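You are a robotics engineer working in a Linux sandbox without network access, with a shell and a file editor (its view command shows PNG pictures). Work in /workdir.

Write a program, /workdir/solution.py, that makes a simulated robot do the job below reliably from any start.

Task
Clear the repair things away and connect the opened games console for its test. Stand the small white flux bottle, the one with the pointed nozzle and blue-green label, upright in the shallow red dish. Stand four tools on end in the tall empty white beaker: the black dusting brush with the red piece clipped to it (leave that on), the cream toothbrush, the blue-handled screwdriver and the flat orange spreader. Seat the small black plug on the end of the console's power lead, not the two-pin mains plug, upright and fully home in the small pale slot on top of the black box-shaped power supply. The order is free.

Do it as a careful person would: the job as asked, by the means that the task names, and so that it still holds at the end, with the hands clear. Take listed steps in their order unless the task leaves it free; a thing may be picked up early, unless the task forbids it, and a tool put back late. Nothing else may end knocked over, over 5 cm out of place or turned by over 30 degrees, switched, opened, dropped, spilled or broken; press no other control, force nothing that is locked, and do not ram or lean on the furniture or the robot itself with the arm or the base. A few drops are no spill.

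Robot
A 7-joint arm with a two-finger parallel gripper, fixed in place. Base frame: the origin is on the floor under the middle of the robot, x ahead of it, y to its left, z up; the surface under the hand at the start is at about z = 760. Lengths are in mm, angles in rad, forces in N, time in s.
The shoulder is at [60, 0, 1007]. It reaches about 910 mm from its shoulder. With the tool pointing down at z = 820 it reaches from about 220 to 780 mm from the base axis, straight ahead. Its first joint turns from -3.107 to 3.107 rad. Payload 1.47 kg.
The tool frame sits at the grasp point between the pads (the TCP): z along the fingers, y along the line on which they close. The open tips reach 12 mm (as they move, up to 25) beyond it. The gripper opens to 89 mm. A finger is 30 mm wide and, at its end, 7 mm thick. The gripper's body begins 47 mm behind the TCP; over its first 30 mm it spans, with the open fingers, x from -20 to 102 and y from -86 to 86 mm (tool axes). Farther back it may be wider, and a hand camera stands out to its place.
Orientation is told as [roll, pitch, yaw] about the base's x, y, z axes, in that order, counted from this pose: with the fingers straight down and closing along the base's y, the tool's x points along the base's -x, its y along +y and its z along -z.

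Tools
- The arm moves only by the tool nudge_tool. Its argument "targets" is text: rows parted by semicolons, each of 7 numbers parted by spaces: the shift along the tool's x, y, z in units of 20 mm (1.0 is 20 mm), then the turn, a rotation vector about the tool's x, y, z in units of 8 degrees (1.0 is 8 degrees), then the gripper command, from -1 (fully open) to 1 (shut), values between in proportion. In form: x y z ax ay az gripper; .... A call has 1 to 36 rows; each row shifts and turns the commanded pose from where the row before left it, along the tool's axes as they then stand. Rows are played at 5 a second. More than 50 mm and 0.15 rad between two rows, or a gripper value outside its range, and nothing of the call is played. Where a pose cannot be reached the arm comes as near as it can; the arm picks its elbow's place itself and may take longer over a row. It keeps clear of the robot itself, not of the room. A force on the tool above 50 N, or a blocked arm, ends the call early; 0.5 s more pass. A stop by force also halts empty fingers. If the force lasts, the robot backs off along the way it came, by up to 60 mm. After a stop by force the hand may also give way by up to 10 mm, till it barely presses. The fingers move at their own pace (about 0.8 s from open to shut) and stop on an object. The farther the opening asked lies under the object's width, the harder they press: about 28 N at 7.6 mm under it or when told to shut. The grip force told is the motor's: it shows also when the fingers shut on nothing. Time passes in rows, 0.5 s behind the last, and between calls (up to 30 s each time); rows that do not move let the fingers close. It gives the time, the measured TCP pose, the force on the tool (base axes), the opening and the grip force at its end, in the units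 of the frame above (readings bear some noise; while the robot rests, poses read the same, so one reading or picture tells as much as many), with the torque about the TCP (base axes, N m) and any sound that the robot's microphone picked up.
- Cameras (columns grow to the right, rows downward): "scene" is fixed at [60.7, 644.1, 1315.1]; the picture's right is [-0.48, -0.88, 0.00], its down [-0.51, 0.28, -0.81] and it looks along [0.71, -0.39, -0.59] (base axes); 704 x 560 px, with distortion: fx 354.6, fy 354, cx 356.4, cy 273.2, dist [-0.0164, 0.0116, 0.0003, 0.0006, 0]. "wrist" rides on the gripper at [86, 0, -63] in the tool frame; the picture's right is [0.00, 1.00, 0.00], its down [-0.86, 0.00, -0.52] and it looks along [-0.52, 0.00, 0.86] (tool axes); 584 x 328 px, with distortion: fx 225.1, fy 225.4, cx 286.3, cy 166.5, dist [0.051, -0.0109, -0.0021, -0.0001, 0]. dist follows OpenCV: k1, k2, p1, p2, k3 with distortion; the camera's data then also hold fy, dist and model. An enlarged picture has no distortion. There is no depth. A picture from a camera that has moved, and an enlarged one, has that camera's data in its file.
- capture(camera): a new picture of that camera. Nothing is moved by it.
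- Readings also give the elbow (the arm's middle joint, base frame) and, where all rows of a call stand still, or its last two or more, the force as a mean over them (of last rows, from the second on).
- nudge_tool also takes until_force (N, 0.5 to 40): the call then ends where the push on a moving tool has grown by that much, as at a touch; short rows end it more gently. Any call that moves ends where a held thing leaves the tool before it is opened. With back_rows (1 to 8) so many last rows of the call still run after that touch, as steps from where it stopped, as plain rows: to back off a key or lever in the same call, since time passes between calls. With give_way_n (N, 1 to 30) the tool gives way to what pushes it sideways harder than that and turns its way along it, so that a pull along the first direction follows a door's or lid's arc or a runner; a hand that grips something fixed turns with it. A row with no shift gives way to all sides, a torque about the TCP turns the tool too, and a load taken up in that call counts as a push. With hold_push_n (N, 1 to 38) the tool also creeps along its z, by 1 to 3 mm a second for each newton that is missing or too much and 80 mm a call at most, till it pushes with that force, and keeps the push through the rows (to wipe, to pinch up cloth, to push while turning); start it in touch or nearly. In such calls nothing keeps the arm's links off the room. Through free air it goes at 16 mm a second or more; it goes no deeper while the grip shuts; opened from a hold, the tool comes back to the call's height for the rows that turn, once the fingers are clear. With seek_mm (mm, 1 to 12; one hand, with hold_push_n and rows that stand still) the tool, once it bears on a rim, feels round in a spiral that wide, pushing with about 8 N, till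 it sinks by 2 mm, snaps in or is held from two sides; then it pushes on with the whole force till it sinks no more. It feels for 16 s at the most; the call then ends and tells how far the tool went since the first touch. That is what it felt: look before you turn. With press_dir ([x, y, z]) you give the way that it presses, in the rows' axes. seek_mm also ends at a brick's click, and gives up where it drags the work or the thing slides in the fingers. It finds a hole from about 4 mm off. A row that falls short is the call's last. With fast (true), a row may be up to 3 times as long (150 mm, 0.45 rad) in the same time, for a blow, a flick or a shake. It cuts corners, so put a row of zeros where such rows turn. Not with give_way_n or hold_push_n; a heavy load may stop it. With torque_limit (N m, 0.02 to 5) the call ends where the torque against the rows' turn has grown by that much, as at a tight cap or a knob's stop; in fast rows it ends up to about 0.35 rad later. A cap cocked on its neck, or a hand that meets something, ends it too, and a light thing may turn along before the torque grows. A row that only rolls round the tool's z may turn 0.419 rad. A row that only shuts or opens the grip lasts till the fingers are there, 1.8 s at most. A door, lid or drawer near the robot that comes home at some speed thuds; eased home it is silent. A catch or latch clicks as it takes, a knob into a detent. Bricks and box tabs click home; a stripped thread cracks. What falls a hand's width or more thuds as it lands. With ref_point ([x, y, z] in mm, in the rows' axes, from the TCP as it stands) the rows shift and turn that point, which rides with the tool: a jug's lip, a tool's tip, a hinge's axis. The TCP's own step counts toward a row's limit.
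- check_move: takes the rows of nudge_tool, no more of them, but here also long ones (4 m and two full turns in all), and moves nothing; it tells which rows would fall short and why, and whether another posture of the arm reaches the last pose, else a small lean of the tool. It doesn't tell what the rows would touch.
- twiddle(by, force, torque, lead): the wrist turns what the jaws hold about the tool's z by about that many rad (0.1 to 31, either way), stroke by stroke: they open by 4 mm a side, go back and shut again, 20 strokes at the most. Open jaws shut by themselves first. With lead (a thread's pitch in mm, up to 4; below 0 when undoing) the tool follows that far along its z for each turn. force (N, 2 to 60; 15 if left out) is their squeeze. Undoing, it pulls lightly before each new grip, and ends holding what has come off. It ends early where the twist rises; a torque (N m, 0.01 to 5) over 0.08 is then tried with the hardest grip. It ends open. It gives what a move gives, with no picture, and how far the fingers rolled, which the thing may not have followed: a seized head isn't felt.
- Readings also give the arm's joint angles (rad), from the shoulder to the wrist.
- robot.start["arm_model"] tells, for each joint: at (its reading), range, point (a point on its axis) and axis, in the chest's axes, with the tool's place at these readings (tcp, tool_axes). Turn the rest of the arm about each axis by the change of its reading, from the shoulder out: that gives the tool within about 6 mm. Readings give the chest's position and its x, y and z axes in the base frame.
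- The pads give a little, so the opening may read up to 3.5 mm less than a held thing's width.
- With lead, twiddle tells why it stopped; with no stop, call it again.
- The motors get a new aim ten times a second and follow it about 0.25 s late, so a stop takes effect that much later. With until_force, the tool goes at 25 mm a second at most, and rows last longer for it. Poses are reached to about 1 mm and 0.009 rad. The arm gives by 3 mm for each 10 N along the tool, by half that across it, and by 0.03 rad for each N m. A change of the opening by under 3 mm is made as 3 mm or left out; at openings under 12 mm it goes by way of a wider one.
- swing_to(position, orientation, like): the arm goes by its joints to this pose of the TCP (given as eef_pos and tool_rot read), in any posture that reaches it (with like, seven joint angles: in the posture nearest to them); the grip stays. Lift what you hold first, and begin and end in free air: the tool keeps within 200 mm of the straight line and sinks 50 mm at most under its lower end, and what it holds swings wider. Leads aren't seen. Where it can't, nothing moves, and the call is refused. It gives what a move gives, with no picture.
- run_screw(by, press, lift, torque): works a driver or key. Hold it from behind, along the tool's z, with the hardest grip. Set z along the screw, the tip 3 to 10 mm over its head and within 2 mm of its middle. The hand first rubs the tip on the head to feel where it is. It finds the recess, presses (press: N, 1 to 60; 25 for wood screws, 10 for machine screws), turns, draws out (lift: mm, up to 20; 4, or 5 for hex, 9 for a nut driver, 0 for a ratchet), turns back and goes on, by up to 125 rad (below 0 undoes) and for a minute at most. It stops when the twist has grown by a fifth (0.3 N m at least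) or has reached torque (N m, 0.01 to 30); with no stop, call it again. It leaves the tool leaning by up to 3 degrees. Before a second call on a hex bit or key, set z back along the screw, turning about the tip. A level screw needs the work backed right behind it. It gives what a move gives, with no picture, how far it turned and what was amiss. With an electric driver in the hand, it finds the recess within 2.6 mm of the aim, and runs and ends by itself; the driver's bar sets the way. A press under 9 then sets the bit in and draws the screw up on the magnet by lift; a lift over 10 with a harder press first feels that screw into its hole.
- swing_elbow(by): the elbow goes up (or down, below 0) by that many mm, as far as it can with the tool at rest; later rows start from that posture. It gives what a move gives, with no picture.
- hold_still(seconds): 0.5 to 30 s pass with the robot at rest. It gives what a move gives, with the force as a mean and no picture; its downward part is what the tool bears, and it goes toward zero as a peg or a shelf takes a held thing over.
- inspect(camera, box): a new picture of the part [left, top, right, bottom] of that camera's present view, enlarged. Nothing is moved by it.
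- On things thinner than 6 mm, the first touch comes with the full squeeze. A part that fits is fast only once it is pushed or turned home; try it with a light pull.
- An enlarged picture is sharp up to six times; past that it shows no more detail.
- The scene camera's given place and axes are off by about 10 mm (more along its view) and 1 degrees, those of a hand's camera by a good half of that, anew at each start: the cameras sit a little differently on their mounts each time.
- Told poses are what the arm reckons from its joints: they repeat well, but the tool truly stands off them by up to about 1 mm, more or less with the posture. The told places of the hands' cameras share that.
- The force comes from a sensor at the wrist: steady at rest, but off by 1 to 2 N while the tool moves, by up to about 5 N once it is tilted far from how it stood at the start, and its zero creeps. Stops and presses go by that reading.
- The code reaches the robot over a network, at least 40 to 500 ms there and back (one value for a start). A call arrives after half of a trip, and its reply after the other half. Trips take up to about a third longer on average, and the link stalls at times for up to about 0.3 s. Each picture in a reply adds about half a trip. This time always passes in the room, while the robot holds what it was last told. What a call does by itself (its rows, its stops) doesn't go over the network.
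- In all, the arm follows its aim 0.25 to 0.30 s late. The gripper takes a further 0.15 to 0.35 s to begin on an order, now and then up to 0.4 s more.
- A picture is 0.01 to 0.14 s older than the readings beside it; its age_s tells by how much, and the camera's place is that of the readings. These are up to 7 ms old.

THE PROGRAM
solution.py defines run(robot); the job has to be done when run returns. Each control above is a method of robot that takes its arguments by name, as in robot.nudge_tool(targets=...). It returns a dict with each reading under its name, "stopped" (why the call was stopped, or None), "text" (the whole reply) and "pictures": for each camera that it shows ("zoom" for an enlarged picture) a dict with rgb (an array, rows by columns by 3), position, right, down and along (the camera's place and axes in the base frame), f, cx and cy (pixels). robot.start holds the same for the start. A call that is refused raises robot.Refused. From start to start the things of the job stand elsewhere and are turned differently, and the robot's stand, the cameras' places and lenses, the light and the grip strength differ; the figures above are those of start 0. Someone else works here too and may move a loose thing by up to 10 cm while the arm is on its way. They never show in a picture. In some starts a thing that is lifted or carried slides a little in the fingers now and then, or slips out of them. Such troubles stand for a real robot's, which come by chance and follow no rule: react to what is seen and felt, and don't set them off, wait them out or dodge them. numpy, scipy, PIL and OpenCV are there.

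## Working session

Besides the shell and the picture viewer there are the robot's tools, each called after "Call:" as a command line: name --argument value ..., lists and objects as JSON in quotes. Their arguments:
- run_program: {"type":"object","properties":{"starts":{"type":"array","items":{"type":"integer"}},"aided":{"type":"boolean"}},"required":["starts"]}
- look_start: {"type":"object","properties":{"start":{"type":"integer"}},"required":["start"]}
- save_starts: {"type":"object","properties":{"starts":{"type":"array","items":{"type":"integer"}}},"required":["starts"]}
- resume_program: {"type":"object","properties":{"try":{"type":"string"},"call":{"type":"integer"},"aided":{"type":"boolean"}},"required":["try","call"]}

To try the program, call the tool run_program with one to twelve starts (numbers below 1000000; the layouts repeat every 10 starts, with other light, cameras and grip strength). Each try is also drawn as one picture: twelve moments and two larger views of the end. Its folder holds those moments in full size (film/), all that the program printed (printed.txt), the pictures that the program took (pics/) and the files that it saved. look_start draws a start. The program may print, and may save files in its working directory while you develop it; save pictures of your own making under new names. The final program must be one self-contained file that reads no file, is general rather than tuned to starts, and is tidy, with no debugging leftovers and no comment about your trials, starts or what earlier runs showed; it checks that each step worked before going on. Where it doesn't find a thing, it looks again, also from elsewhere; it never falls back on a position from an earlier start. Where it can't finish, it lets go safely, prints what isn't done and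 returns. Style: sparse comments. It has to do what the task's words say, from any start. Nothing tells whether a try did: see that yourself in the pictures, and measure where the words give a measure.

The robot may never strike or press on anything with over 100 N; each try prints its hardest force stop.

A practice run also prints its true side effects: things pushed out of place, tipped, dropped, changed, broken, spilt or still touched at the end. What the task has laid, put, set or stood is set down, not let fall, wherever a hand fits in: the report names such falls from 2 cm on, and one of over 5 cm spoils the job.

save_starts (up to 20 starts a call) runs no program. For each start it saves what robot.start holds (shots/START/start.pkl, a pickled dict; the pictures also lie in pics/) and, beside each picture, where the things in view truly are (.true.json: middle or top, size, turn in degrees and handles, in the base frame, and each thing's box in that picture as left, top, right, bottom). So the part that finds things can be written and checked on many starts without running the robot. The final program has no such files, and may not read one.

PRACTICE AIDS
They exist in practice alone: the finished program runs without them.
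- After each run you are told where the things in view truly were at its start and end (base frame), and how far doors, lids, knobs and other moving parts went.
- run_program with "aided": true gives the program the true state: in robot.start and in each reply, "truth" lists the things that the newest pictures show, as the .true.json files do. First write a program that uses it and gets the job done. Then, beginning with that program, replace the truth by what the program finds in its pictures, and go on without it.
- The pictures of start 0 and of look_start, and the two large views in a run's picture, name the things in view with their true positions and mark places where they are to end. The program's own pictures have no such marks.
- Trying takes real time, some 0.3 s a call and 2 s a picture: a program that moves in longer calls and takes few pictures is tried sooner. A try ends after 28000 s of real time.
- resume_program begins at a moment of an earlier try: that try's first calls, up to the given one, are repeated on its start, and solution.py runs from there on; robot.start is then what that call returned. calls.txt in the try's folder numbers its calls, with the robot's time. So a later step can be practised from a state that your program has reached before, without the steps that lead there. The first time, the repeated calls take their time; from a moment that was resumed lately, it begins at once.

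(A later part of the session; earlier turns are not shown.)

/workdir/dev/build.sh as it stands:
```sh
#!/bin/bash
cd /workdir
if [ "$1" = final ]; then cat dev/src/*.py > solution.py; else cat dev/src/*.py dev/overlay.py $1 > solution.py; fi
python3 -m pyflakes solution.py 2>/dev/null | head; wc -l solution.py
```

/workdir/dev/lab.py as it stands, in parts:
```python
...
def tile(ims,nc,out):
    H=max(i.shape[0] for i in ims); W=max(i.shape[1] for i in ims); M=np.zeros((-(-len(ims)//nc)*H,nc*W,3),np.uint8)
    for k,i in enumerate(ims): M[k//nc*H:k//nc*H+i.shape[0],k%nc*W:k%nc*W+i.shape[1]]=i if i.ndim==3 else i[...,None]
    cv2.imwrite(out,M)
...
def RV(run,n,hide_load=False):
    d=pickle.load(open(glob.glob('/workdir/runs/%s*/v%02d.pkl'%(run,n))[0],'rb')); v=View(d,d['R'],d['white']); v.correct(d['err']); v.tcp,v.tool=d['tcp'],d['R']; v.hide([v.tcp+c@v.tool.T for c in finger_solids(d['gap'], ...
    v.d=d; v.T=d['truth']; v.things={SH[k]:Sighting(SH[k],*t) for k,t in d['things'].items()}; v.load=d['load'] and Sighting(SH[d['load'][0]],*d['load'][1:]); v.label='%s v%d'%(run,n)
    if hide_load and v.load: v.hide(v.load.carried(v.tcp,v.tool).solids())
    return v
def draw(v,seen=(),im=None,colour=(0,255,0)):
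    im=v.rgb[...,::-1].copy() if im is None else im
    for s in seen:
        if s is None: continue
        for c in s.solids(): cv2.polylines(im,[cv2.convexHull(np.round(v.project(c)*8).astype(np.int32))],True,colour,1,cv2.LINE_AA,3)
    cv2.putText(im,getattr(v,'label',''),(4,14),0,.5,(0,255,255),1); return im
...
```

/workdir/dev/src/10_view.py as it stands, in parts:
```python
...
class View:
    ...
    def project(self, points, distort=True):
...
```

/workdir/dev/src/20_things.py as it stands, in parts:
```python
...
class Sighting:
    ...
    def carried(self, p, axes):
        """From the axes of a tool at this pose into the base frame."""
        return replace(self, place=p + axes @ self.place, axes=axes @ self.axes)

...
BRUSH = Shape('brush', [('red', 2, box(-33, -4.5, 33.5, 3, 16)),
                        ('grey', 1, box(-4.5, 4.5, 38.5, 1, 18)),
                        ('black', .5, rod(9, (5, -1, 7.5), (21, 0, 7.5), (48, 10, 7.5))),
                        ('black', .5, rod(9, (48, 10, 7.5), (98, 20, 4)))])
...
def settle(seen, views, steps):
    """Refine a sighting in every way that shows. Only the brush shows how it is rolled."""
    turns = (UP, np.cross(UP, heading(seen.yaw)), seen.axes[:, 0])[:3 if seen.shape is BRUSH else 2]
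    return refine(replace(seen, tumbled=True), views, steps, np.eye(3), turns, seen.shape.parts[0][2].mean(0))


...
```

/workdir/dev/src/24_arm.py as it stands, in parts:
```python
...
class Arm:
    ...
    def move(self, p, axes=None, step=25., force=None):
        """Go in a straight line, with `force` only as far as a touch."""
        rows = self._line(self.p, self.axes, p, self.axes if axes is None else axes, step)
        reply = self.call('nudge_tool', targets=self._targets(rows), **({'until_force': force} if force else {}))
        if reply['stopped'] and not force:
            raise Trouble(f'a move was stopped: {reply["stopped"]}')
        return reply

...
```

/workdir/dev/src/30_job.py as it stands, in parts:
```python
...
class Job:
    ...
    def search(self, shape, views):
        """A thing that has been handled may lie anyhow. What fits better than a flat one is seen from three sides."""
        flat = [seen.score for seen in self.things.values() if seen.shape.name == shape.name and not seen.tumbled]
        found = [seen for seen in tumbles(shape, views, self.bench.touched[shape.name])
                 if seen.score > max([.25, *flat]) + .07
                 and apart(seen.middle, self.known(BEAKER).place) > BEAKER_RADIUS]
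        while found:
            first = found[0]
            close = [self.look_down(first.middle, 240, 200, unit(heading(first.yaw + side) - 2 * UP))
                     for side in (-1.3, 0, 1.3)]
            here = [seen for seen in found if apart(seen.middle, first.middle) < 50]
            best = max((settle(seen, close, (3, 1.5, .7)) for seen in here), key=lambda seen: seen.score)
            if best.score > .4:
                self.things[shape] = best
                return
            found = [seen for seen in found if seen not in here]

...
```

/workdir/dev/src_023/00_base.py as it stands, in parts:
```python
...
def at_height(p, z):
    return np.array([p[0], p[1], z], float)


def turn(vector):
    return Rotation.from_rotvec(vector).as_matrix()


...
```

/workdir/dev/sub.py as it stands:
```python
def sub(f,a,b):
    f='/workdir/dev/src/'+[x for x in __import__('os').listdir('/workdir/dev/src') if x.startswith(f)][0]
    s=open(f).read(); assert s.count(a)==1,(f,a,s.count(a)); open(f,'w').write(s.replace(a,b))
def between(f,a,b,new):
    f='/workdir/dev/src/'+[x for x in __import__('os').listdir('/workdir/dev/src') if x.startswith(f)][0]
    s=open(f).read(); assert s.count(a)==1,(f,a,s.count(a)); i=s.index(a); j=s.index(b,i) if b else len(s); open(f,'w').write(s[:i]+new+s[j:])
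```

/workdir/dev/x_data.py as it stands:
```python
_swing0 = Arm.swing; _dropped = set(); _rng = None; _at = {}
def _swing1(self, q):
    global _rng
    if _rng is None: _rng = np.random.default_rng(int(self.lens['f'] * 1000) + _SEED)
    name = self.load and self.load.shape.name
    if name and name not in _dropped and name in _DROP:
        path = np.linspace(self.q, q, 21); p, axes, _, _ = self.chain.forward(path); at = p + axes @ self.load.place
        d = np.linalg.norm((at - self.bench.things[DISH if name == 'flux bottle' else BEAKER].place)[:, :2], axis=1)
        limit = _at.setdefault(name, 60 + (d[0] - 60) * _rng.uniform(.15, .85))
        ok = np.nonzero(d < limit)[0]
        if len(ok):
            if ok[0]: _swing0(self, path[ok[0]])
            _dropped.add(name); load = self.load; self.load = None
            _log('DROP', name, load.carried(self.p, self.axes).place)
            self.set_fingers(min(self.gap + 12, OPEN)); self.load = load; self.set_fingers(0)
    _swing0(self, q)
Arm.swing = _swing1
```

```bash
cd /workdir; cp dev/solution_023.py solution.py; cat > dev/rec.sh <<'E'
#!/bin/bash
for d in /workdir/runs/$1*; do echo "== $(basename $d)"; awk '/DROP|slipped/{s=1} s' $d/log.txt | grep -E "search ->|tumbles|direct/|close_on|insert|PUT_DOWN|TROUBLE|Traceback|Error|HAND|find\((brush|flux|spread|screwd|toothb)[a-z -]* \[v" | awk '/HAND/{if(h++)next} !/HAND/{h=0} 1' | sed -E 's/ pitch -0//; s/\.0,/,/g; s/\.0\]/]/g; s/ +/ /g; s/opt \[[^]]*\] //; s/ q\[[^]]*\]//; s/@\[[^]]*\]//; s/ z \[.*\] \[.*s\]$//; s/tumbles\(.*\) ->/tumbles/; s/true-est \(thing axes\)//' | cut -c1-${2:-160}; done
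E
chmod +x dev/rec.sh; dev/rec.sh 026
```

```text
== 026_start50
 bring TROUBLE the brush slipped out of the fingers
 stand_tool TROUBLE the brush slipped out of the fingers
FREE_HAND (#37)
 tumbles [8]brush yaw 154 pitch -4 sc 0.47 TUMBLED mid [394.5 291.8 777.1] tilt 172 TRUE [382, 298, 776] yaw -114.0 tilt 173
 search -> brush yaw 155 pitch -4 sc 0.52 TUMBLED mid [393.3 291.7 775.6] tilt 172 TRUE [382, 298, 776] yaw -114.0 tilt 173 z [758, 794]
 direct/turning [None, np.float64(0.5)]
 find(brush [v21]) -> brush yaw 156 pitch -4 sc 0.61 TUMBLED mid [393.1 291.4 775.6] tilt 172 TRUE [382, 298, 776] yaw -114.0 tilt 173
 find(brush [v22]) -> None TRUE [389, 308, 776] yaw -100.0 tilt 174
 close_on(z[ 0.15 0.07 -0.99] cost 0.4 grip[52. 16. 16.5] face 180 dir 180 (10, 0, 0) qNone) -> True [0.2s]
PUT_DOWN (#79)
 find(brush [v23]) -> brush yaw 12 sc 0.55 TRUE [419, 296, 776] yaw 103.0 tilt 173
 find(brush [v24]) -> brush yaw 11 sc 0.52 TRUE [420, 296, 776] yaw 102.0 tilt 173
 close_on(z[ 0.5 0.07 -0.87] cost 0.0 grip[-37. 0. 17.] face 180 dir 0.0 (30, -4, 0) qNone) -> True [0.1s]
 pick TROUBLE the brush slipped out of the fingers
 stand_tool TROUBLE the brush slipped out of the fingers
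FREE_HAND (#101)
 tumbles [8]brush yaw 14 pitch -6 sc 0.58 TUMBLED mid [400.4 291.2 778.7] tilt 174 TRUE [402, 299, 776] yaw 105.0 tilt 173
 search -> brush yaw 16 pitch -4 sc 0.48 TUMBLED mid [401. 289.9 775.1] tilt 172 TRUE [402, 299, 776] yaw 105.0 tilt 173 z [758, 794]
 direct/turning [np.float64(0.4), np.float64(0.4)]
 find(brush [v36]) -> brush yaw 15 pitch -4 sc 0.59 TUMBLED mid [401.6 288.4 775.1] tilt 172 TRUE [402, 299, 776] yaw 105.0 tilt 173
 find(brush [v37]) -> brush yaw 16 pitch -4 sc 0.57 TUMBLED mid [401.2 287. 775.3] tilt 172 TRUE [404, 298, 776] yaw 105.0 tilt 173
 close_on(z[ 0.57 0.02 -0.82] cost 0.3 grip[-37. 0. 17.] face 180 dir 0.0 (30, -4, 0) qNone) -> True [0.1s]
 HAND v38 brush  [ 0.7 -1.2 1.9] tilt true 176 est 175
 insert(z[-0.61 0.56 -0.57] cost 2.8 goal [ 8.3 -8.3 127.4] drop 25 side 495 c2.4) -> True [0.0s]
== 026_start52
 bring TROUBLE the brush slipped out of the fingers
 stand_tool TROUBLE the brush slipped out of the fingers
FREE_HAND (#37)
 tumbles [8]brush yaw -68 pitch 5 sc 0.64 TUMBLED mid [447.3 55. 776.8] tilt 12 TRUE [453, 44, 775] yaw -158.0 tilt 11
 search -> brush yaw -68 pitch 6 sc 0.49 TUMBLED mid [447. 55.4 777.9] tilt 9 TRUE [453, 44, 775] yaw -158.0 tilt 11 z [756, 794]
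 direct/turning [np.float64(0.7), np.float64(0.3)]
 find(brush [v21]) -> brush yaw -68 pitch 6 sc 0.62 TUMBLED mid [446.6 54.3 777.9] tilt 9 TRUE [453, 44, 775] yaw -158.0 tilt 11
 find(brush [v22]) -> brush yaw -70 pitch 6 sc 0.48 TRUE [453, 44, 775] yaw -158.0 tilt 11
 close_on(z[ 0.09 -0.41 -0.91] cost 0.3 grip[-37. 0. 2.] face 0 dir 0.0 (30, 4, 0) qNone) -> True [0.1s]
 HAND v23 brush  [ 1.6 3.3 -0.5] tilt true 5 est 5
 insert(z[ 0.24 0.78 -0.58] cost 2.9 goal [ 1.9 6.9 125.7] drop 25 side 435 c2.4) -> True [0.0s]
== 026_start53
 bring TROUBLE the brush slipped out of the fingers
 stand_tool TROUBLE the brush slipped out of the fingers
FREE_HAND (#37)
 tumbles [8]brush yaw -50 pitch 3 sc 0.60 TUMBLED mid [448.6 22.8 773.2] tilt 4 TRUE [453, 6, 769] yaw -141.0 tilt 0
 search -> brush yaw -49 sc 0.58 TRUE [453, 6, 769] yaw -141.0 tilt 0 z [760, 779]
 direct/turning [np.float64(0.2), np.float64(0.1)]
 find(brush [v18]) -> brush yaw -50 sc 0.60 TRUE [453, 6, 769] yaw -141.0 tilt 0
 find(brush [v19]) -> brush yaw -49 pitch 0 sc 0.54 TRUE [453, 5, 770] yaw -140.0 tilt 1
 close_on(z[ 0.32 -0.38 -0.87] cost 0.0 grip[-37. 0. 2.] face 0 dir 0.0 (30, 0, 0) qNone) -> True [0.1s]
 HAND v20 brush  [ 1.3 1.9 -0.1] tilt true 4 est 5
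 insert(z[-0.41 0.71 -0.57] cost 2.0 goal [ -3.3 5.8 119.7] drop 19 side 480 c1.4) -> True [0.0s]
== 026_start54
 bring TROUBLE the brush slipped out of the fingers
 stand_tool TROUBLE the brush slipped out of the fingers
FREE_HAND (#37)
 tumbles [8]brush yaw -22 pitch 5 sc 0.64 TUMBLED mid [428.5 185.9 773.6] tilt 5 TRUE [432, 171, 769] yaw -113.0 tilt 0
 search -> brush yaw -22 pitch 3 sc 0.49 TUMBLED mid [429.2 185.9 771.1] tilt 4 TRUE [432, 171, 769] yaw -113.0 tilt 0 z [760, 779]
 direct/turning [np.float64(0.1), np.float64(0.2)]
 find(brush [v21]) -> brush yaw -21 pitch 3 sc 0.64 TUMBLED mid [429.7 184.2 771.1] tilt 4 TRUE [432, 171, 769] yaw -113.0 tilt 0
 find(brush [v22]) -> brush yaw -21 pitch 3 sc 0.52 TRUE [432, 170, 770] yaw -111.0 tilt 1
 close_on(z[ 0.44 -0.13 -0.89] cost 0.0 grip[-37. 0. 2.] face 0 dir 0.0 (30, 0, 0) qNone) -> True [0.1s]
 HAND v23 brush  [ 0.9 1.7 -2.3] tilt true 4 est 5
 insert(z[-0.71 0.41 -0.57] cost 1.8 goal [ -5.8 3.3 119.7] drop 19 side 510 c1.4) -> True [0.0s]
== 026_start55
 bring TROUBLE the brush slipped out of the fingers
 stand_tool TROUBLE the brush slipped out of the fingers
FREE_HAND (#37)
 tumbles [8]brush yaw -50 pitch 4 sc 0.66 TUMBLED mid [436.5 71.5 771.2] tilt 5 TRUE [441, 56, 769] yaw -141.0 tilt 0
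 search -> brush yaw -49 sc 0.62 TRUE [441, 56, 769] yaw -141.0 tilt 0 z [760, 779]
 direct/turning [np.float64(0.2), np.float64(0.1)]
 find(brush [v18]) -> brush yaw -49 sc 0.58 TRUE [441, 56, 769] yaw -141.0 tilt 0
 find(brush [v19]) -> brush yaw -49 sc 0.57 TRUE [441, 54, 770] yaw -139.0 tilt 1
 close_on(z[ 0.33 -0.38 -0.87] cost 0.0 grip[-37. 0. 2.] face 0 dir 0.0 (30, 0, 0) qNone) -> True [0.1s]
 HAND v20 brush  [-0.1 1.6 1. ] tilt true 4 est 5
 insert(z[-0.41 0.7 -0.58] cost 2.1 goal [ -3.3 5.8 119.7] drop 19 side 480 c1.4) -> True [0.0s]
== 026_start57
 bring TROUBLE the brush slipped out of the fingers
 stand_tool TROUBLE the brush slipped out of the fingers
FREE_HAND (#37)
 tumbles [8]brush yaw -49 pitch 4 sc 0.57 TUMBLED mid [497.7 -43.1 775.8] tilt 7 TRUE [502, -59, 772] yaw -140.0 tilt 4
 search -> brush yaw -48 sc 0.50 TRUE [502, -59, 772] yaw -140.0 tilt 4 z [760, 785]
 direct/turning [np.float64(0.2), np.float64(0.1)]
 find(brush [v18]) -> brush yaw -48 sc 0.53 TRUE [502, -59, 772] yaw -140.0 tilt 4
 find(brush [v19]) -> brush yaw -47 sc 0.53 TRUE [502, -61, 772] yaw -137.0 tilt 4
 close_on(z[ 0.33 -0.37 -0.87] cost 0.0 grip[-37. 0. 2.] face 0 dir 0.0 (30, 0, 0) qNone) -> True [0.1s]
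 HAND v20 brush  [0.6 2.2 2.4] tilt true 6 est 5
 insert(z[-0.22 0.79 -0.57] cost 2.5 goal [ -1.7 6.4 119.7] drop 19 side 465 c1.4) -> True [0.0s]
```

```bash
cd /workdir; cat > dev/t32.py <<'E'
exec(open('/workdir/dev/lab.py').read())
ims=[]
for run,ns,k in (('026_start50',(18,19,20),21),('026_start54',(18,19,20),21)):
    s=RV(run,k).things[BRUSH]
    for n in ns:
        v=RV(run,n); px=v.project(s.middle); print(v.rgb.shape, v.focal, v.axes[:,2])
        M=np.array([[1.0,0,300-1.0*px[0]],[0,1.0,200-1.0*px[1]]])
        ims.append(cv2.warpAffine(draw(v,[s]),M,(600,400)))
tile(ims,3,'/workdir/v/m.png')
E
python3 dev/t32.py
```

```text
(327, 584, 3) [405.4 405.4] [ 0.14  0.51 -0.85]
(327, 584, 3) [405.3 405.3] [-0.45  0.27 -0.85]
(327, 584, 3) [405.3 405.3] [-0.37 -0.37 -0.85]
(327, 584, 3) [407.2 407.2] [ 0.   -0.52 -0.86]
(327, 584, 3) [407.2 407.2] [ 0.45 -0.26 -0.86]
(327, 584, 3) [405. 405.] [ 0.26  0.44 -0.86]
```

View /workdir/v/m.png

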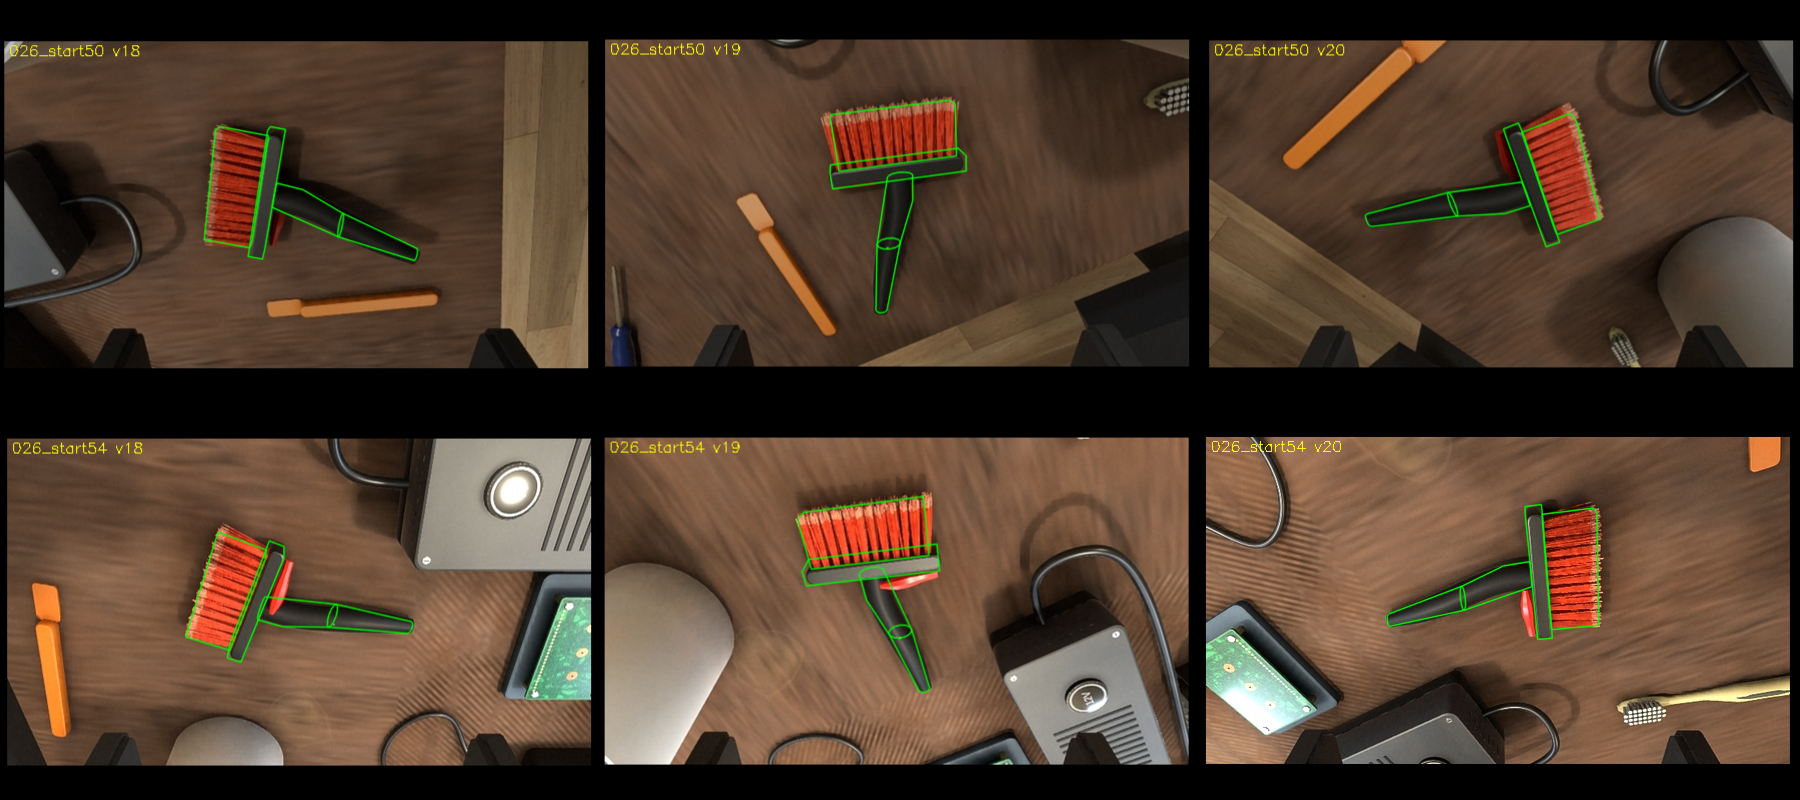

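```bash
cd /workdir; python3 - <<'E'
exec(open('/workdir/dev/sub.py').read())
sub('30',"settle(seen, close, (3, 1.5, .7))","settle(seen, close, (3, 1.5))")
f='dev/x_data.py'; s=open(f).read()
s=s.replace("_rng.uniform(.15, .85)","_rng.uniform(*_RANGE)").replace("""            _dropped.add(name);""","""            if _ROLL: self.move(self.p, turn(at_height(self.carried().axes[:, 0], 0) * _rng.uniform(-_ROLL, _ROLL)) @ self.axes, force=4)
            _dropped.add(name);""")
open(f,'w').write(s)
E
cat > dev/x_collect.py <<'E'
_DROP = ('brush',); _SEED = 2; _RANGE = (.35, .8); _ROLL = .9
ORDER = (BRUSH,)
E
dev/build.sh "dev/x_data.py dev/x_collect.py"
```

```text
1676 solution.py
```

Call:
run_program --starts '[50,51,52,53,55,57,58,59]'

```text
start 50: the program ran to its end; ended at 427 s after 214 calls; force stops 0; side effects: none; picture: runs/027_start50/film.png
truly, at the start (base frame, mm): flux bottle middle [560.0, 663.0, 803.0], turned -145.0 degrees; screw dish top [740.0, 110.0, 764.0], turned -90.0 degrees; dusting brush middle [868.0, 241.0, 769.0], turned -81.0 degrees; water beaker middle [460.0, 138.0, 825.0], turned -8.0 degrees; toothbrush middle [349.0, 53.0, 767.0], turned -104.0 degrees; torx screwdriver middle [401.0, 537.0, 767.0], turned -45.0 degrees; paste spreader middle [378.0, 388.0, 764.0], turned -8.0 degrees; console lead plug middle [738.0, 277.0, 771.0], turned -89.0 degrees; console power supply middle [610.0, 255.0, 784.0], turned 180.0 degrees; alcohol bottle cap middle [574.0, 472.0, 924.0], turned -89.0 degrees; 12 V key middle [570.0, 258.0, 810.0], slid to -0.0 (shut 0.0, open 2.0); isopropyl alcohol bottle middle [574.0, 472.0, 844.0], turned -89.0 degrees
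truly, at the end (base frame, mm): flux bottle middle [560.0, 663.0, 803.0], turned -145.0 degrees; screw dish top [740.0, 110.0, 764.0], turned -90.0 degrees; dusting brush middle [462.0, 140.0, 829.0], turned 5.0 degrees; water beaker middle [460.0, 138.0, 825.0], turned -8.0 degrees; toothbrush middle [349.0, 53.0, 767.0], turned -104.0 degrees; torx screwdriver middle [401.0, 537.0, 767.0], turned -45.0 degrees; paste spreader middle [378.0, 388.0, 764.0], turned -8.0 degrees; console lead plug middle [738.0, 277.0, 771.0], turned -89.0 degrees; console power supply middle [610.0, 255.0, 784.0], turned 180.0 degrees; keycap puller middle [443.0, 146.0, 855.0], turned 5.0 degrees; 12 V key middle [570.0, 258.0, 810.0], slid to -0.0 (shut 0.0, open 2.0); soldering iron lead middle [582.0, -7.0, 769.0]; soldering station power key middle [690.0, 28.0, 846.0], slid to -0.0 (shut 0.0, open 2.0); practice board middle [655.0, 155.0, 770.0], turned -90.0 degrees; temperature dial middle [732.0, -24.0, 853.0], turned to -120.0 degrees (shut -120.0, open 120.0); soldering station middle [720.0, 0.0, 802.0], turned -90.0 degrees
truly, parts that move: 12 V key slides from 0 (shut) to 2 (open) mm: -0 at the start, -0 to -0 on the way, -0 at the end; resistor box lid turns from 0 (shut) to 105 (open) degrees: -0 at the start, -0 to -0 on the way, -0 at the end; cooling fan rotor turns from 0 (shut) to 360 (open) degrees: -0 at the start, -0 to -0 on the way, -0 at the end; soldering station power key slides from 0 (shut) to 2 (open) mm: -0 at the start, -0 to -0 on the way, -0 at the end; temperature dial turns from -120 (shut) to 120 (open) degrees: -120 at the start, -120 to -120 on the way, -120 at the end; brass wool slides from 0 (shut) to 12 (open) mm: -0 at the start, -0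 to -0 on the way, -0 at the end
Trouble: the brush slipped out of the fingers.
Trouble: the brush slipped out of the fingers.
All done.

start 51: the program ran to its end; ended at 438 s after 221 calls; force stops 0; side effects: none; picture: runs/027_start51/film.png
truly, at the start (base frame, mm): flux bottle middle [543.0, 535.0, 803.0], turned -104.0 degrees; screw dish top [690.0, -90.0, 764.0], turned -90.0 degrees; dusting brush middle [818.0, 41.0, 769.0], turned -81.0 degrees; water beaker middle [402.0, -281.0, 825.0], turned 127.0 degrees; toothbrush middle [318.0, 20.0, 767.0], turned 154.0 degrees; torx screwdriver middle [447.0, 290.0, 767.0], turned -109.0 degrees; paste spreader middle [394.0, -136.0, 764.0], turned 18.0 degrees; console lead plug middle [688.0, 77.0, 771.0], turned -89.0 degrees; console power supply middle [560.0, 55.0, 784.0], turned 180.0 degrees; 12 V key middle [520.0, 58.0, 810.0], slid to -0.0 (shut 0.0, open 2.0); soldering station power key middle [640.0, -172.0, 846.0], slid to -0.0 (shut 0.0, open 2.0); soldering iron lead middle [530.0, -206.0, 769.0]; alcohol bottle cap middle [524.0, 272.0, 924.0], turned -89.0 degrees; practice board middle [605.0, -45.0, 770.0], turned -90.0 degrees; temperature dial middle [682.0, -224.0, 853.0], turned to -120.0 degrees (shut -120.0, open 120.0)
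truly, at the end (base frame, mm): flux bottle middle [543.0, 535.0, 803.0], turned -104.0 degrees; screw dish top [690.0, -90.0, 764.0], turned -90.0 degrees; dusting brush middle [395.0, -293.0, 826.0], turned -60.0 degrees; water beaker middle [397.0, -290.0, 825.0], turned 121.0 degrees; toothbrush middle [318.0, 20.0, 767.0], turned 154.0 degrees; torx screwdriver middle [447.0, 290.0, 767.0], turned -109.0 degrees; paste spreader middle [394.0, -136.0, 764.0], turned 18.0 degrees; console lead plug middle [688.0, 77.0, 771.0], turned -89.0 degrees; console power supply middle [560.0, 55.0, 784.0], turned 180.0 degrees; soldering iron lead middle [530.0, -206.0, 769.0]; soldering station power key middle [640.0, -172.0, 846.0], slid to -0.0 (shut 0.0, open 2.0); temperature dial middle [682.0, -224.0, 853.0], turned to -120.0 degrees (shut -120.0, open 120.0); soldering iron middle [657.0, -315.0, 800.0], turned 0.0 degrees; soldering station middle [670.0, -200.0, 802.0], turned -90.0 degrees; brass wool middle [620.0, -410.0, 782.0], slid to -0.0 (shut 0.0, open 12.0); soldering iron stand middle [650.0, -315.0, 783.0], turned -90.0 degrees
truly, parts that move: 12 V key slides from 0 (shut) to 2 (open) mm: -0 at the start, -0 to -0 on the way, -0 at the end; soldering station power key slides from 0 (shut) to 2 (open) mm: -0 at the start, -0 to -0 on the way, -0 at the end; temperature dial turns from -120 (shut) to 120 (open) degrees: -120 at the start, -120 to -120 on the way, -120 at the end; brass wool slides from 0 (shut) to 12 (open) mm: -0 at the start, -0 to -0 on the way, -0 at the end; cooling fan rotor turns from 0 (shut) to 360 (open) degrees: -0 at the start, -0 to -0 on the way, -0 at the end; resistor box lid turns from 0 (shut) to 105 (open) degrees: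 -0 at the start, -0 to -0 on the way, -0 at the end; near box latch turns from 0 (shut) to 90 (open) degrees: -0 at the start, -0 to -0 on the way, -0 at the end
Trouble: the brush slipped out of the fingers.
Trouble: the brush slipped out of the fingers.
Trouble: there is no clear way for the hand.
All done.

start 52: the program ran to its end; ended at 574 s after 223 calls; force stops 0; side effects: none; picture: runs/027_start52/film.png
truly, at the start (base frame, mm): flux bottle middle [373.0, 487.0, 803.0], turned -122.0 degrees; screw dish top [740.0, 60.0, 764.0], turned -90.0 degrees; dusting brush middle [868.0, 191.0, 769.0], turned -81.0 degrees; water beaker middle [358.0, -92.0, 825.0], turned -53.0 degrees; toothbrush middle [410.0, 155.0, 767.0], turned -90.0 degrees; torx screwdriver middle [373.0, 607.0, 767.0], turned 110.0 degrees; paste spreader middle [301.0, 346.0, 764.0], turned -87.0 degrees; console lead plug middle [738.0, 227.0, 771.0], turned -89.0 degrees; console power supply middle [610.0, 205.0, 784.0], turned 180.0 degrees; soldering iron lead middle [580.0, -56.0, 769.0]; soldering station power key middle [690.0, -22.0, 846.0], slid to -0.0 (shut 0.0, open 2.0); temperature dial middle [732.0, -74.0, 853.0], turned to -120.0 degrees (shut -120.0, open 120.0); soldering iron middle [707.0, -165.0, 800.0], turned 0.0 degrees; 12 V key middle [570.0, 208.0, 810.0], slid to -0.0 (shut 0.0, open 2.0)
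truly, at the end (base frame, mm): flux bottle middle [373.0, 487.0, 803.0], turned -122.0 degrees; screw dish top [740.0, 60.0, 764.0], turned -90.0 degrees; dusting brush middle [386.0, 96.0, 775.0], turned -147.0 degrees; water beaker middle [358.0, -92.0, 825.0], turned -53.0 degrees; toothbrush middle [314.0, 176.0, 767.0], turned -72.0 degrees; torx screwdriver middle [373.0, 607.0, 767.0], turned 110.0 degrees; paste spreader middle [301.0, 346.0, 764.0], turned -87.0 degrees; console lead plug middle [738.0, 227.0, 771.0], turned -89.0 degrees; console power supply middle [610.0, 205.0, 784.0], turned 180.0 degrees; soldering iron lead middle [580.0, -56.0, 769.0]; soldering station power key middle [690.0, -22.0, 846.0], slid to -0.0 (shut 0.0, open 2.0); soldering iron middle [707.0, -165.0, 800.0], turned 0.0 degrees; temperature dial middle [732.0, -74.0, 853.0], turned to -120.0 degrees (shut -120.0, open 120.0); brass wool middle [670.0, -260.0, 782.0], slid to -0.0 (shut 0.0, open 12.0); brass wool tip cleaner middle [670.0, -260.0, 774.0], turned -90.0 degrees; soldering iron stand middle [700.0, -165.0, 783.0], turned -90.0 degrees
truly, parts that move: soldering station power key slides from 0 (shut) to 2 (open) mm: -0 at the start, -0 to -0 on the way, -0 at the end; temperature dial turns from -120 (shut) to 120 (open) degrees: -120 at the start, -120 to -120 on the way, -120 at the end; 12 V key slides from 0 (shut) to 2 (open) mm: -0 at the start, -0 to -0 on the way, -0 at the end; brass wool slides from 0 (shut) to 12 (open) mm: -0 at the start, -0 to -0 on the way, -0 at the end; cooling fan rotor turns from 0 (shut) to 360 (open) degrees: -0 at the start, -0 to -0 on the way, -0 at the end; resistor box lid turns from 0 (shut) to 105 (open) degrees: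 -0 at the start, -0 to -0 on the way, -0 at the end; near box latch turns from 0 (shut) to 90 (open) degrees: -0 at the start, -0 to -0 on the way, -0 at the end
Trouble: the brush slipped out of the fingers.
Trouble: the brush was not found.
Trouble: the brush was not found.
Trouble: the brush was not found.
Trouble: the brush was not found.
Trouble: the brush was not found.
Trouble: the brush was not found.
Trouble: the brush was not found.
Not done: brush.

start 53: the program ran to its end; ended at 213 s after 111 calls; force stops 0; side effects: none; picture: runs/027_start53/film.png
truly, at the start (base frame, mm): flux bottle middle [442.0, 741.0, 803.0], turned -156.0 degrees; screw dish top [690.0, 110.0, 764.0], turned -90.0 degrees; dusting brush middle [818.0, 241.0, 769.0], turned -81.0 degrees; water beaker middle [364.0, -119.0, 825.0], turned -103.0 degrees; toothbrush middle [366.0, 493.0, 767.0], turned 37.0 degrees; torx screwdriver middle [406.0, 348.0, 767.0], turned -75.0 degrees; paste spreader middle [289.0, 133.0, 764.0], turned -111.0 degrees; console lead plug middle [688.0, 277.0, 771.0], turned -89.0 degrees; console power supply middle [560.0, 255.0, 784.0], turned 180.0 degrees; alcohol bottle cap middle [524.0, 472.0, 924.0], turned -89.0 degrees; 12 V key middle [520.0, 258.0, 810.0], slid to -0.0 (shut 0.0, open 2.0)
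truly, at the end (base frame, mm): flux bottle middle [442.0, 741.0, 803.0], turned -156.0 degrees; screw dish top [690.0, 110.0, 764.0], turned -90.0 degrees; dusting brush middle [360.0, -119.0, 826.0], turned 14.0 degrees; water beaker middle [364.0, -119.0, 825.0], turned -103.0 degrees; toothbrush middle [366.0, 493.0, 767.0], turned 37.0 degrees; torx screwdriver middle [406.0, 348.0, 767.0], turned -75.0 degrees; paste spreader middle [289.0, 133.0, 764.0], turned -111.0 degrees; console lead plug middle [688.0, 277.0, 771.0], turned -89.0 degrees; console power supply middle [560.0, 255.0, 784.0], turned 180.0 degrees; keycap puller middle [343.0, -117.0, 854.0], turned 14.0 degrees; soldering iron lead middle [530.0, -6.0, 769.0]; brass wool middle [620.0, -210.0, 782.0], slid to -0.0 (shut 0.0, open 12.0); soldering iron middle [657.0, -115.0, 800.0], turned 0.0 degrees; brass wool tip cleaner middle [620.0, -210.0, 774.0], turned -90.0 degrees; soldering station power key middle [640.0, 28.0, 846.0], slid to -0.0 (shut 0.0, open 2.0); temperature dial middle [682.0, -24.0, 853.0], turned to -120.0 degrees (shut -120.0, open 120.0)
truly, parts that move: 12 V key slides from 0 (shut) to 2 (open) mm: -0 at the start, -0 to -0 on the way, -0 at the end; resistor box lid turns from 0 (shut) to 105 (open) degrees: -0 at the start, -0 to -0 on the way, -0 at the end; cooling fan rotor turns from 0 (shut) to 360 (open) degrees: -0 at the start, -0 to -0 on the way, -0 at the end; soldering station power key slides from 0 (shut) to 2 (open) mm: -0 at the start, -0 to -0 on the way, -0 at the end; temperature dial turns from -120 (shut) to 120 (open) degrees: -120 at the start, -120 to -120 on the way, -120 at the end; fume extractor key slides from 0 (shut) to 2 (open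) mm: -0 at the start, -0 to -0 on the way, -0 at the end; brass wool slides from 0 (shut) to 12 (open) mm: -0 at the start, -0 to -0 on the way, -0 at the end; near box latch turns from 0 (shut) to 90 (open) degrees: -0 at the start, -0 to -0 on the way, -0 at the end
Trouble: the brush slipped out of the fingers.
All done.

start 55: the program ran to its end; ended at 207 s after 93 calls; force stops 0; side effects: none; picture: runs/027_start55/film.png
truly, at the start (base frame, mm): flux bottle middle [425.0, 401.0, 803.0], turned 120.0 degrees; screw dish top [690.0, 160.0, 764.0], turned -90.0 degrees; dusting brush middle [818.0, 291.0, 769.0], turned -81.0 degrees; water beaker middle [329.0, -84.0, 825.0], turned 106.0 degrees; toothbrush middle [313.0, 612.0, 767.0], turned 141.0 degrees; torx screwdriver middle [381.0, 760.0, 767.0], turned 145.0 degrees; paste spreader middle [298.0, 420.0, 764.0], turned -122.0 degrees; console lead plug middle [688.0, 327.0, 771.0], turned -89.0 degrees; console power supply middle [560.0, 305.0, 784.0], turned 180.0 degrees; soldering station power key middle [640.0, 78.0, 846.0], slid to -0.0 (shut 0.0, open 2.0); soldering iron lead middle [530.0, 44.0, 769.0]; temperature dial middle [682.0, 26.0, 853.0], turned to -120.0 degrees (shut -120.0, open 120.0); soldering iron middle [657.0, -65.0, 800.0], turned 0.0 degrees; soldering station middle [670.0, 50.0, 802.0], turned -90.0 degrees; brass wool middle [620.0, -160.0, 782.0], slid to -0.0 (shut 0.0, open 12.0); soldering iron stand middle [650.0, -65.0, 783.0], turned -90.0 degrees
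truly, at the end (base frame, mm): flux bottle middle [425.0, 401.0, 803.0], turned 120.0 degrees; screw dish top [690.0, 160.0, 764.0], turned -90.0 degrees; dusting brush middle [326.0, -83.0, 830.0], turned -150.0 degrees; water beaker middle [329.0, -84.0, 825.0], turned 106.0 degrees; toothbrush middle [313.0, 612.0, 767.0], turned 141.0 degrees; torx screwdriver middle [381.0, 760.0, 767.0], turned 145.0 degrees; paste spreader middle [298.0, 420.0, 764.0], turned -122.0 degrees; console lead plug middle [688.0, 327.0, 771.0], turned -89.0 degrees; console power supply middle [560.0, 305.0, 784.0], turned 180.0 degrees; keycap puller middle [346.0, -76.0, 855.0], turned -150.0 degrees; soldering iron lead middle [530.0, 45.0, 769.0]; soldering station power key middle [640.0, 78.0, 846.0], slid to -0.0 (shut 0.0, open 2.0); soldering iron middle [657.0, -65.0, 800.0], turned 0.0 degrees; temperature dial middle [682.0, 26.0, 853.0], turned to -120.0 degrees (shut -120.0, open 120.0); brass wool middle [620.0, -160.0, 782.0], slid to -0.0 (shut 0.0, open 12.0); brass wool tip cleaner middle [620.0, -160.0, 774.0], turned -90.0 degrees
truly, parts that move: soldering station power key slides from 0 (shut) to 2 (open) mm: -0 at the start, -0 to -0 on the way, -0 at the end; temperature dial turns from -120 (shut) to 120 (open) degrees: -120 at the start, -120 to -120 on the way, -120 at the end; brass wool slides from 0 (shut) to 12 (open) mm: -0 at the start, -0 to -0 on the way, -0 at the end; fume extractor key slides from 0 (shut) to 2 (open) mm: -0 at the start, -0 to -0 on the way, -0 at the end; 12 V key slides from 0 (shut) to 2 (open) mm: -0 at the start, -0 to -0 on the way, -0 at the end; cooling fan rotor turns from 0 (shut) to 360 (open) degrees: -0 at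 the start, -0 to -0 on the way, -0 at the end; resistor box lid turns from 0 (shut) to 105 (open) degrees: -0 at the start, -0 to -0 on the way, -0 at the end
Trouble: the brush slipped out of the fingers.
All done.

start 57: the program ran to its end; ended at 174 s after 91 calls; force stops 0; side effects: none; picture: runs/027_start57/film.png
truly, at the start (base frame, mm): flux bottle middle [420.0, 344.0, 803.0], turned -152.0 degrees; screw dish top [690.0, 60.0, 764.0], turned -90.0 degrees; dusting brush middle [818.0, 191.0, 769.0], turned -81.0 degrees; water beaker middle [394.0, -167.0, 825.0], turned 83.0 degrees; toothbrush middle [339.0, 367.0, 767.0], turned 105.0 degrees; torx screwdriver middle [368.0, 595.0, 767.0], turned -123.0 degrees; paste spreader middle [400.0, 184.0, 764.0], turned -92.0 degrees; console lead plug middle [688.0, 227.0, 771.0], turned -89.0 degrees; console power supply middle [560.0, 205.0, 784.0], turned 180.0 degrees; soldering station power key middle [640.0, -22.0, 846.0], slid to -0.0 (shut 0.0, open 2.0); soldering iron lead middle [530.0, -56.0, 769.0]; 12 V key middle [520.0, 208.0, 810.0], slid to -0.0 (shut 0.0, open 2.0); temperature dial middle [682.0, -74.0, 853.0], turned to -120.0 degrees (shut -120.0, open 120.0); soldering station middle [670.0, -50.0, 802.0], turned -90.0 degrees; practice board middle [605.0, 105.0, 770.0], turned -90.0 degrees; soldering iron middle [657.0, -165.0, 800.0], turned 0.0 degrees
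truly, at the end (base frame, mm): flux bottle middle [420.0, 344.0, 803.0], turned -152.0 degrees; screw dish top [690.0, 60.0, 764.0], turned -90.0 degrees; dusting brush middle [398.0, -170.0, 826.0], turned -169.0 degrees; water beaker middle [394.0, -167.0, 825.0], turned 83.0 degrees; toothbrush middle [339.0, 367.0, 767.0], turned 105.0 degrees; torx screwdriver middle [368.0, 595.0, 767.0], turned -123.0 degrees; paste spreader middle [400.0, 184.0, 764.0], turned -92.0 degrees; console lead plug middle [688.0, 227.0, 771.0], turned -89.0 degrees; console power supply middle [560.0, 205.0, 784.0], turned 180.0 degrees; keycap puller middle [415.0, -169.0, 854.0], turned -169.0 degrees; soldering iron lead middle [530.0, -56.0, 769.0]; soldering station power key middle [640.0, -22.0, 846.0], slid to -0.0 (shut 0.0, open 2.0); soldering iron middle [657.0, -165.0, 800.0], turned 0.0 degrees; temperature dial middle [682.0, -74.0, 853.0], turned to -120.0 degrees (shut -120.0, open 120.0); brass wool middle [620.0, -260.0, 782.0], slid to -0.0 (shut 0.0, open 12.0); soldering station middle [670.0, -50.0, 802.0], turned -90.0 degrees
truly, parts that move: soldering station power key slides from 0 (shut) to 2 (open) mm: -0 at the start, -0 to -0 on the way, -0 at the end; 12 V key slides from 0 (shut) to 2 (open) mm: -0 at the start, -0 to -0 on the way, -0 at the end; temperature dial turns from -120 (shut) to 120 (open) degrees: -120 at the start, -120 to -120 on the way, -120 at the end; brass wool slides from 0 (shut) to 12 (open) mm: -0 at the start, -0 to -0 on the way, -0 at the end; cooling fan rotor turns from 0 (shut) to 360 (open) degrees: -0 at the start, -0 to -0 on the way, -0 at the end; resistor box lid turns from 0 (shut) to 105 (open) degrees: -0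 at the start, -0 to -0 on the way, -0 at the end; near box latch turns from 0 (shut) to 90 (open) degrees: -0 at the start, -0 to -0 on the way, -0 at the end
Trouble: the brush slipped out of the fingers.
All done.

start 58: the program ran to its end; ended at 218 s after 122 calls; force stops 0; side effects: none; picture: runs/027_start58/film.png
truly, at the start (base frame, mm): flux bottle middle [394.0, 472.0, 803.0], turned -59.0 degrees; screw dish top [690.0, 110.0, 764.0], turned -90.0 degrees; dusting brush middle [818.0, 241.0, 769.0], turned -81.0 degrees; water beaker middle [298.0, -4.0, 825.0], turned -169.0 degrees; toothbrush middle [286.0, 418.0, 767.0], turned 110.0 degrees; torx screwdriver middle [443.0, 699.0, 767.0], turned 49.0 degrees; paste spreader middle [331.0, 239.0, 764.0], turned -146.0 degrees; console lead plug middle [688.0, 277.0, 771.0], turned -89.0 degrees; console power supply middle [560.0, 255.0, 784.0], turned 180.0 degrees; soldering station power key middle [640.0, 28.0, 846.0], slid to -0.0 (shut 0.0, open 2.0); temperature dial middle [682.0, -24.0, 853.0], turned to -120.0 degrees (shut -120.0, open 120.0)
truly, at the end (base frame, mm): flux bottle middle [394.0, 472.0, 803.0], turned -59.0 degrees; screw dish top [690.0, 110.0, 764.0], turned -90.0 degrees; dusting brush middle [304.0, -5.0, 827.0], turned -119.0 degrees; water beaker middle [298.0, -4.0, 825.0], turned -169.0 degrees; toothbrush middle [286.0, 418.0, 767.0], turned 110.0 degrees; torx screwdriver middle [443.0, 699.0, 767.0], turned 49.0 degrees; paste spreader middle [331.0, 239.0, 764.0], turned -146.0 degrees; console lead plug middle [688.0, 277.0, 771.0], turned -89.0 degrees; console power supply middle [560.0, 256.0, 784.0], turned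 179.0 degrees; keycap puller middle [313.0, 10.0, 854.0], turned -119.0 degrees; soldering iron lead middle [530.0, -6.0, 769.0]; 12 V key middle [520.0, 260.0, 810.0], slid to -0.0 (shut 0.0, open 2.0); soldering station power key middle [640.0, 28.0, 846.0], slid to -0.0 (shut 0.0, open 2.0); practice board middle [605.0, 155.0, 770.0], turned -90.0 degrees; temperature dial middle [682.0, -24.0, 853.0], turned to -120.0 degrees (shut -120.0, open 120.0); soldering station middle [670.0, 0.0, 802.0], turned -90.0 degrees
truly, parts that move: soldering station power key slides from 0 (shut) to 2 (open) mm: -0 at the start, -0 to -0 on the way, -0 at the end; temperature dial turns from -120 (shut) to 120 (open) degrees: -120 at the start, -120 to -120 on the way, -120 at the end; 12 V key slides from 0 (shut) to 2 (open) mm: -0 at the start, -0 to -0 on the way, -0 at the end; resistor box lid turns from 0 (shut) to 105 (open) degrees: -0 at the start, -0 to -0 on the way, -0 at the end; cooling fan rotor turns from 0 (shut) to 360 (open) degrees: -0 at the start, -0 to -0 on the way, -0 at the end; brass wool slides from 0 (shut) to 12 (open) mm: -0 at the start, -0 to -0 on the way, -0 at the end
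Trouble: the brush slipped out of the fingers.
All done.

start 59: the program ran to its end; ended at 351 s after 183 calls; force stops 0; side effects: none; picture: runs/027_start59/film.png
truly, at the start (base frame, mm): flux bottle middle [357.0, 640.0, 803.0], turned 113.0 degrees; screw dish top [690.0, 60.0, 764.0], turned -90.0 degrees; dusting brush middle [818.0, 191.0, 769.0], turned -81.0 degrees; water beaker middle [354.0, -125.0, 825.0], turned -86.0 degrees; toothbrush middle [268.0, 211.0, 767.0], turned -122.0 degrees; torx screwdriver middle [419.0, 496.0, 767.0], turned 132.0 degrees; paste spreader middle [308.0, 372.0, 764.0], turned 79.0 degrees; console lead plug middle [688.0, 227.0, 771.0], turned -89.0 degrees; console power supply middle [560.0, 205.0, 784.0], turned 180.0 degrees; alcohol bottle cap middle [524.0, 422.0, 924.0], turned -89.0 degrees; isopropyl alcohol bottle middle [524.0, 422.0, 844.0], turned -89.0 degrees; 12 V key middle [520.0, 208.0, 810.0], slid to -0.0 (shut 0.0, open 2.0); console front cover middle [580.0, 401.0, 785.0], turned -90.0 degrees; cooling fan rotor middle [675.0, 363.0, 813.0], turned to -0.0 degrees (shut 0.0, open 360.0); flux bottle nozzle cap middle [357.0, 640.0, 857.0], turned 113.0 degrees
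truly, at the end (base frame, mm): flux bottle middle [357.0, 640.0, 803.0], turned 113.0 degrees; screw dish top [690.0, 60.0, 764.0], turned -90.0 degrees; dusting brush middle [353.0, -130.0, 825.0], turned 18.0 degrees; water beaker middle [353.0, -128.0, 825.0], turned -85.0 degrees; toothbrush middle [268.0, 211.0, 767.0], turned -122.0 degrees; torx screwdriver middle [419.0, 496.0, 767.0], turned 132.0 degrees; paste spreader middle [308.0, 372.0, 764.0], turned 79.0 degrees; console lead plug middle [691.0, 222.0, 771.0], turned -85.0 degrees; console power supply middle [560.0, 232.0, 784.0], turned 164.0 degrees; keycap puller middle [330.0, -119.0, 845.0], turned 18.0 degrees; soldering iron lead middle [530.0, -56.0, 769.0]; soldering station power key middle [640.0, -22.0, 846.0], slid to -0.0 (shut 0.0, open 2.0); temperature dial middle [682.0, -74.0, 853.0], turned to -120.0 degrees (shut -120.0, open 120.0); soldering iron middle [657.0, -165.0, 800.0], turned 0.0 degrees; soldering station middle [670.0, -50.0, 802.0], turned -90.0 degrees; practice board middle [605.0, 105.0, 770.0], turned -90.0 degrees
truly, parts that move: 12 V key slides from 0 (shut) to 2 (open) mm: -0 at the start, -0 to -0 on the way, -0 at the end; cooling fan rotor turns from 0 (shut) to 360 (open) degrees: -0 at the start, -0 to -0 on the way, -0 at the end; resistor box lid turns from 0 (shut) to 105 (open) degrees: -0 at the start, -0 to -0 on the way, -0 at the end; soldering station power key slides from 0 (shut) to 2 (open) mm: -0 at the start, -0 to -0 on the way, -0 at the end; temperature dial turns from -120 (shut) to 120 (open) degrees: -120 at the start, -120 to -120 on the way, -120 at the end; brass wool slides from 0 (shut) to 12 (open) mm: -0 at the start,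 -0 to -0 on the way, -0 at the end; near box latch turns from 0 (shut) to 90 (open) degrees: -0 at the start, -0 to -0 on the way, -0 at the end
Trouble: the brush slipped out of the fingers.
Trouble: the brush slipped out of the fingers.
All done.
```

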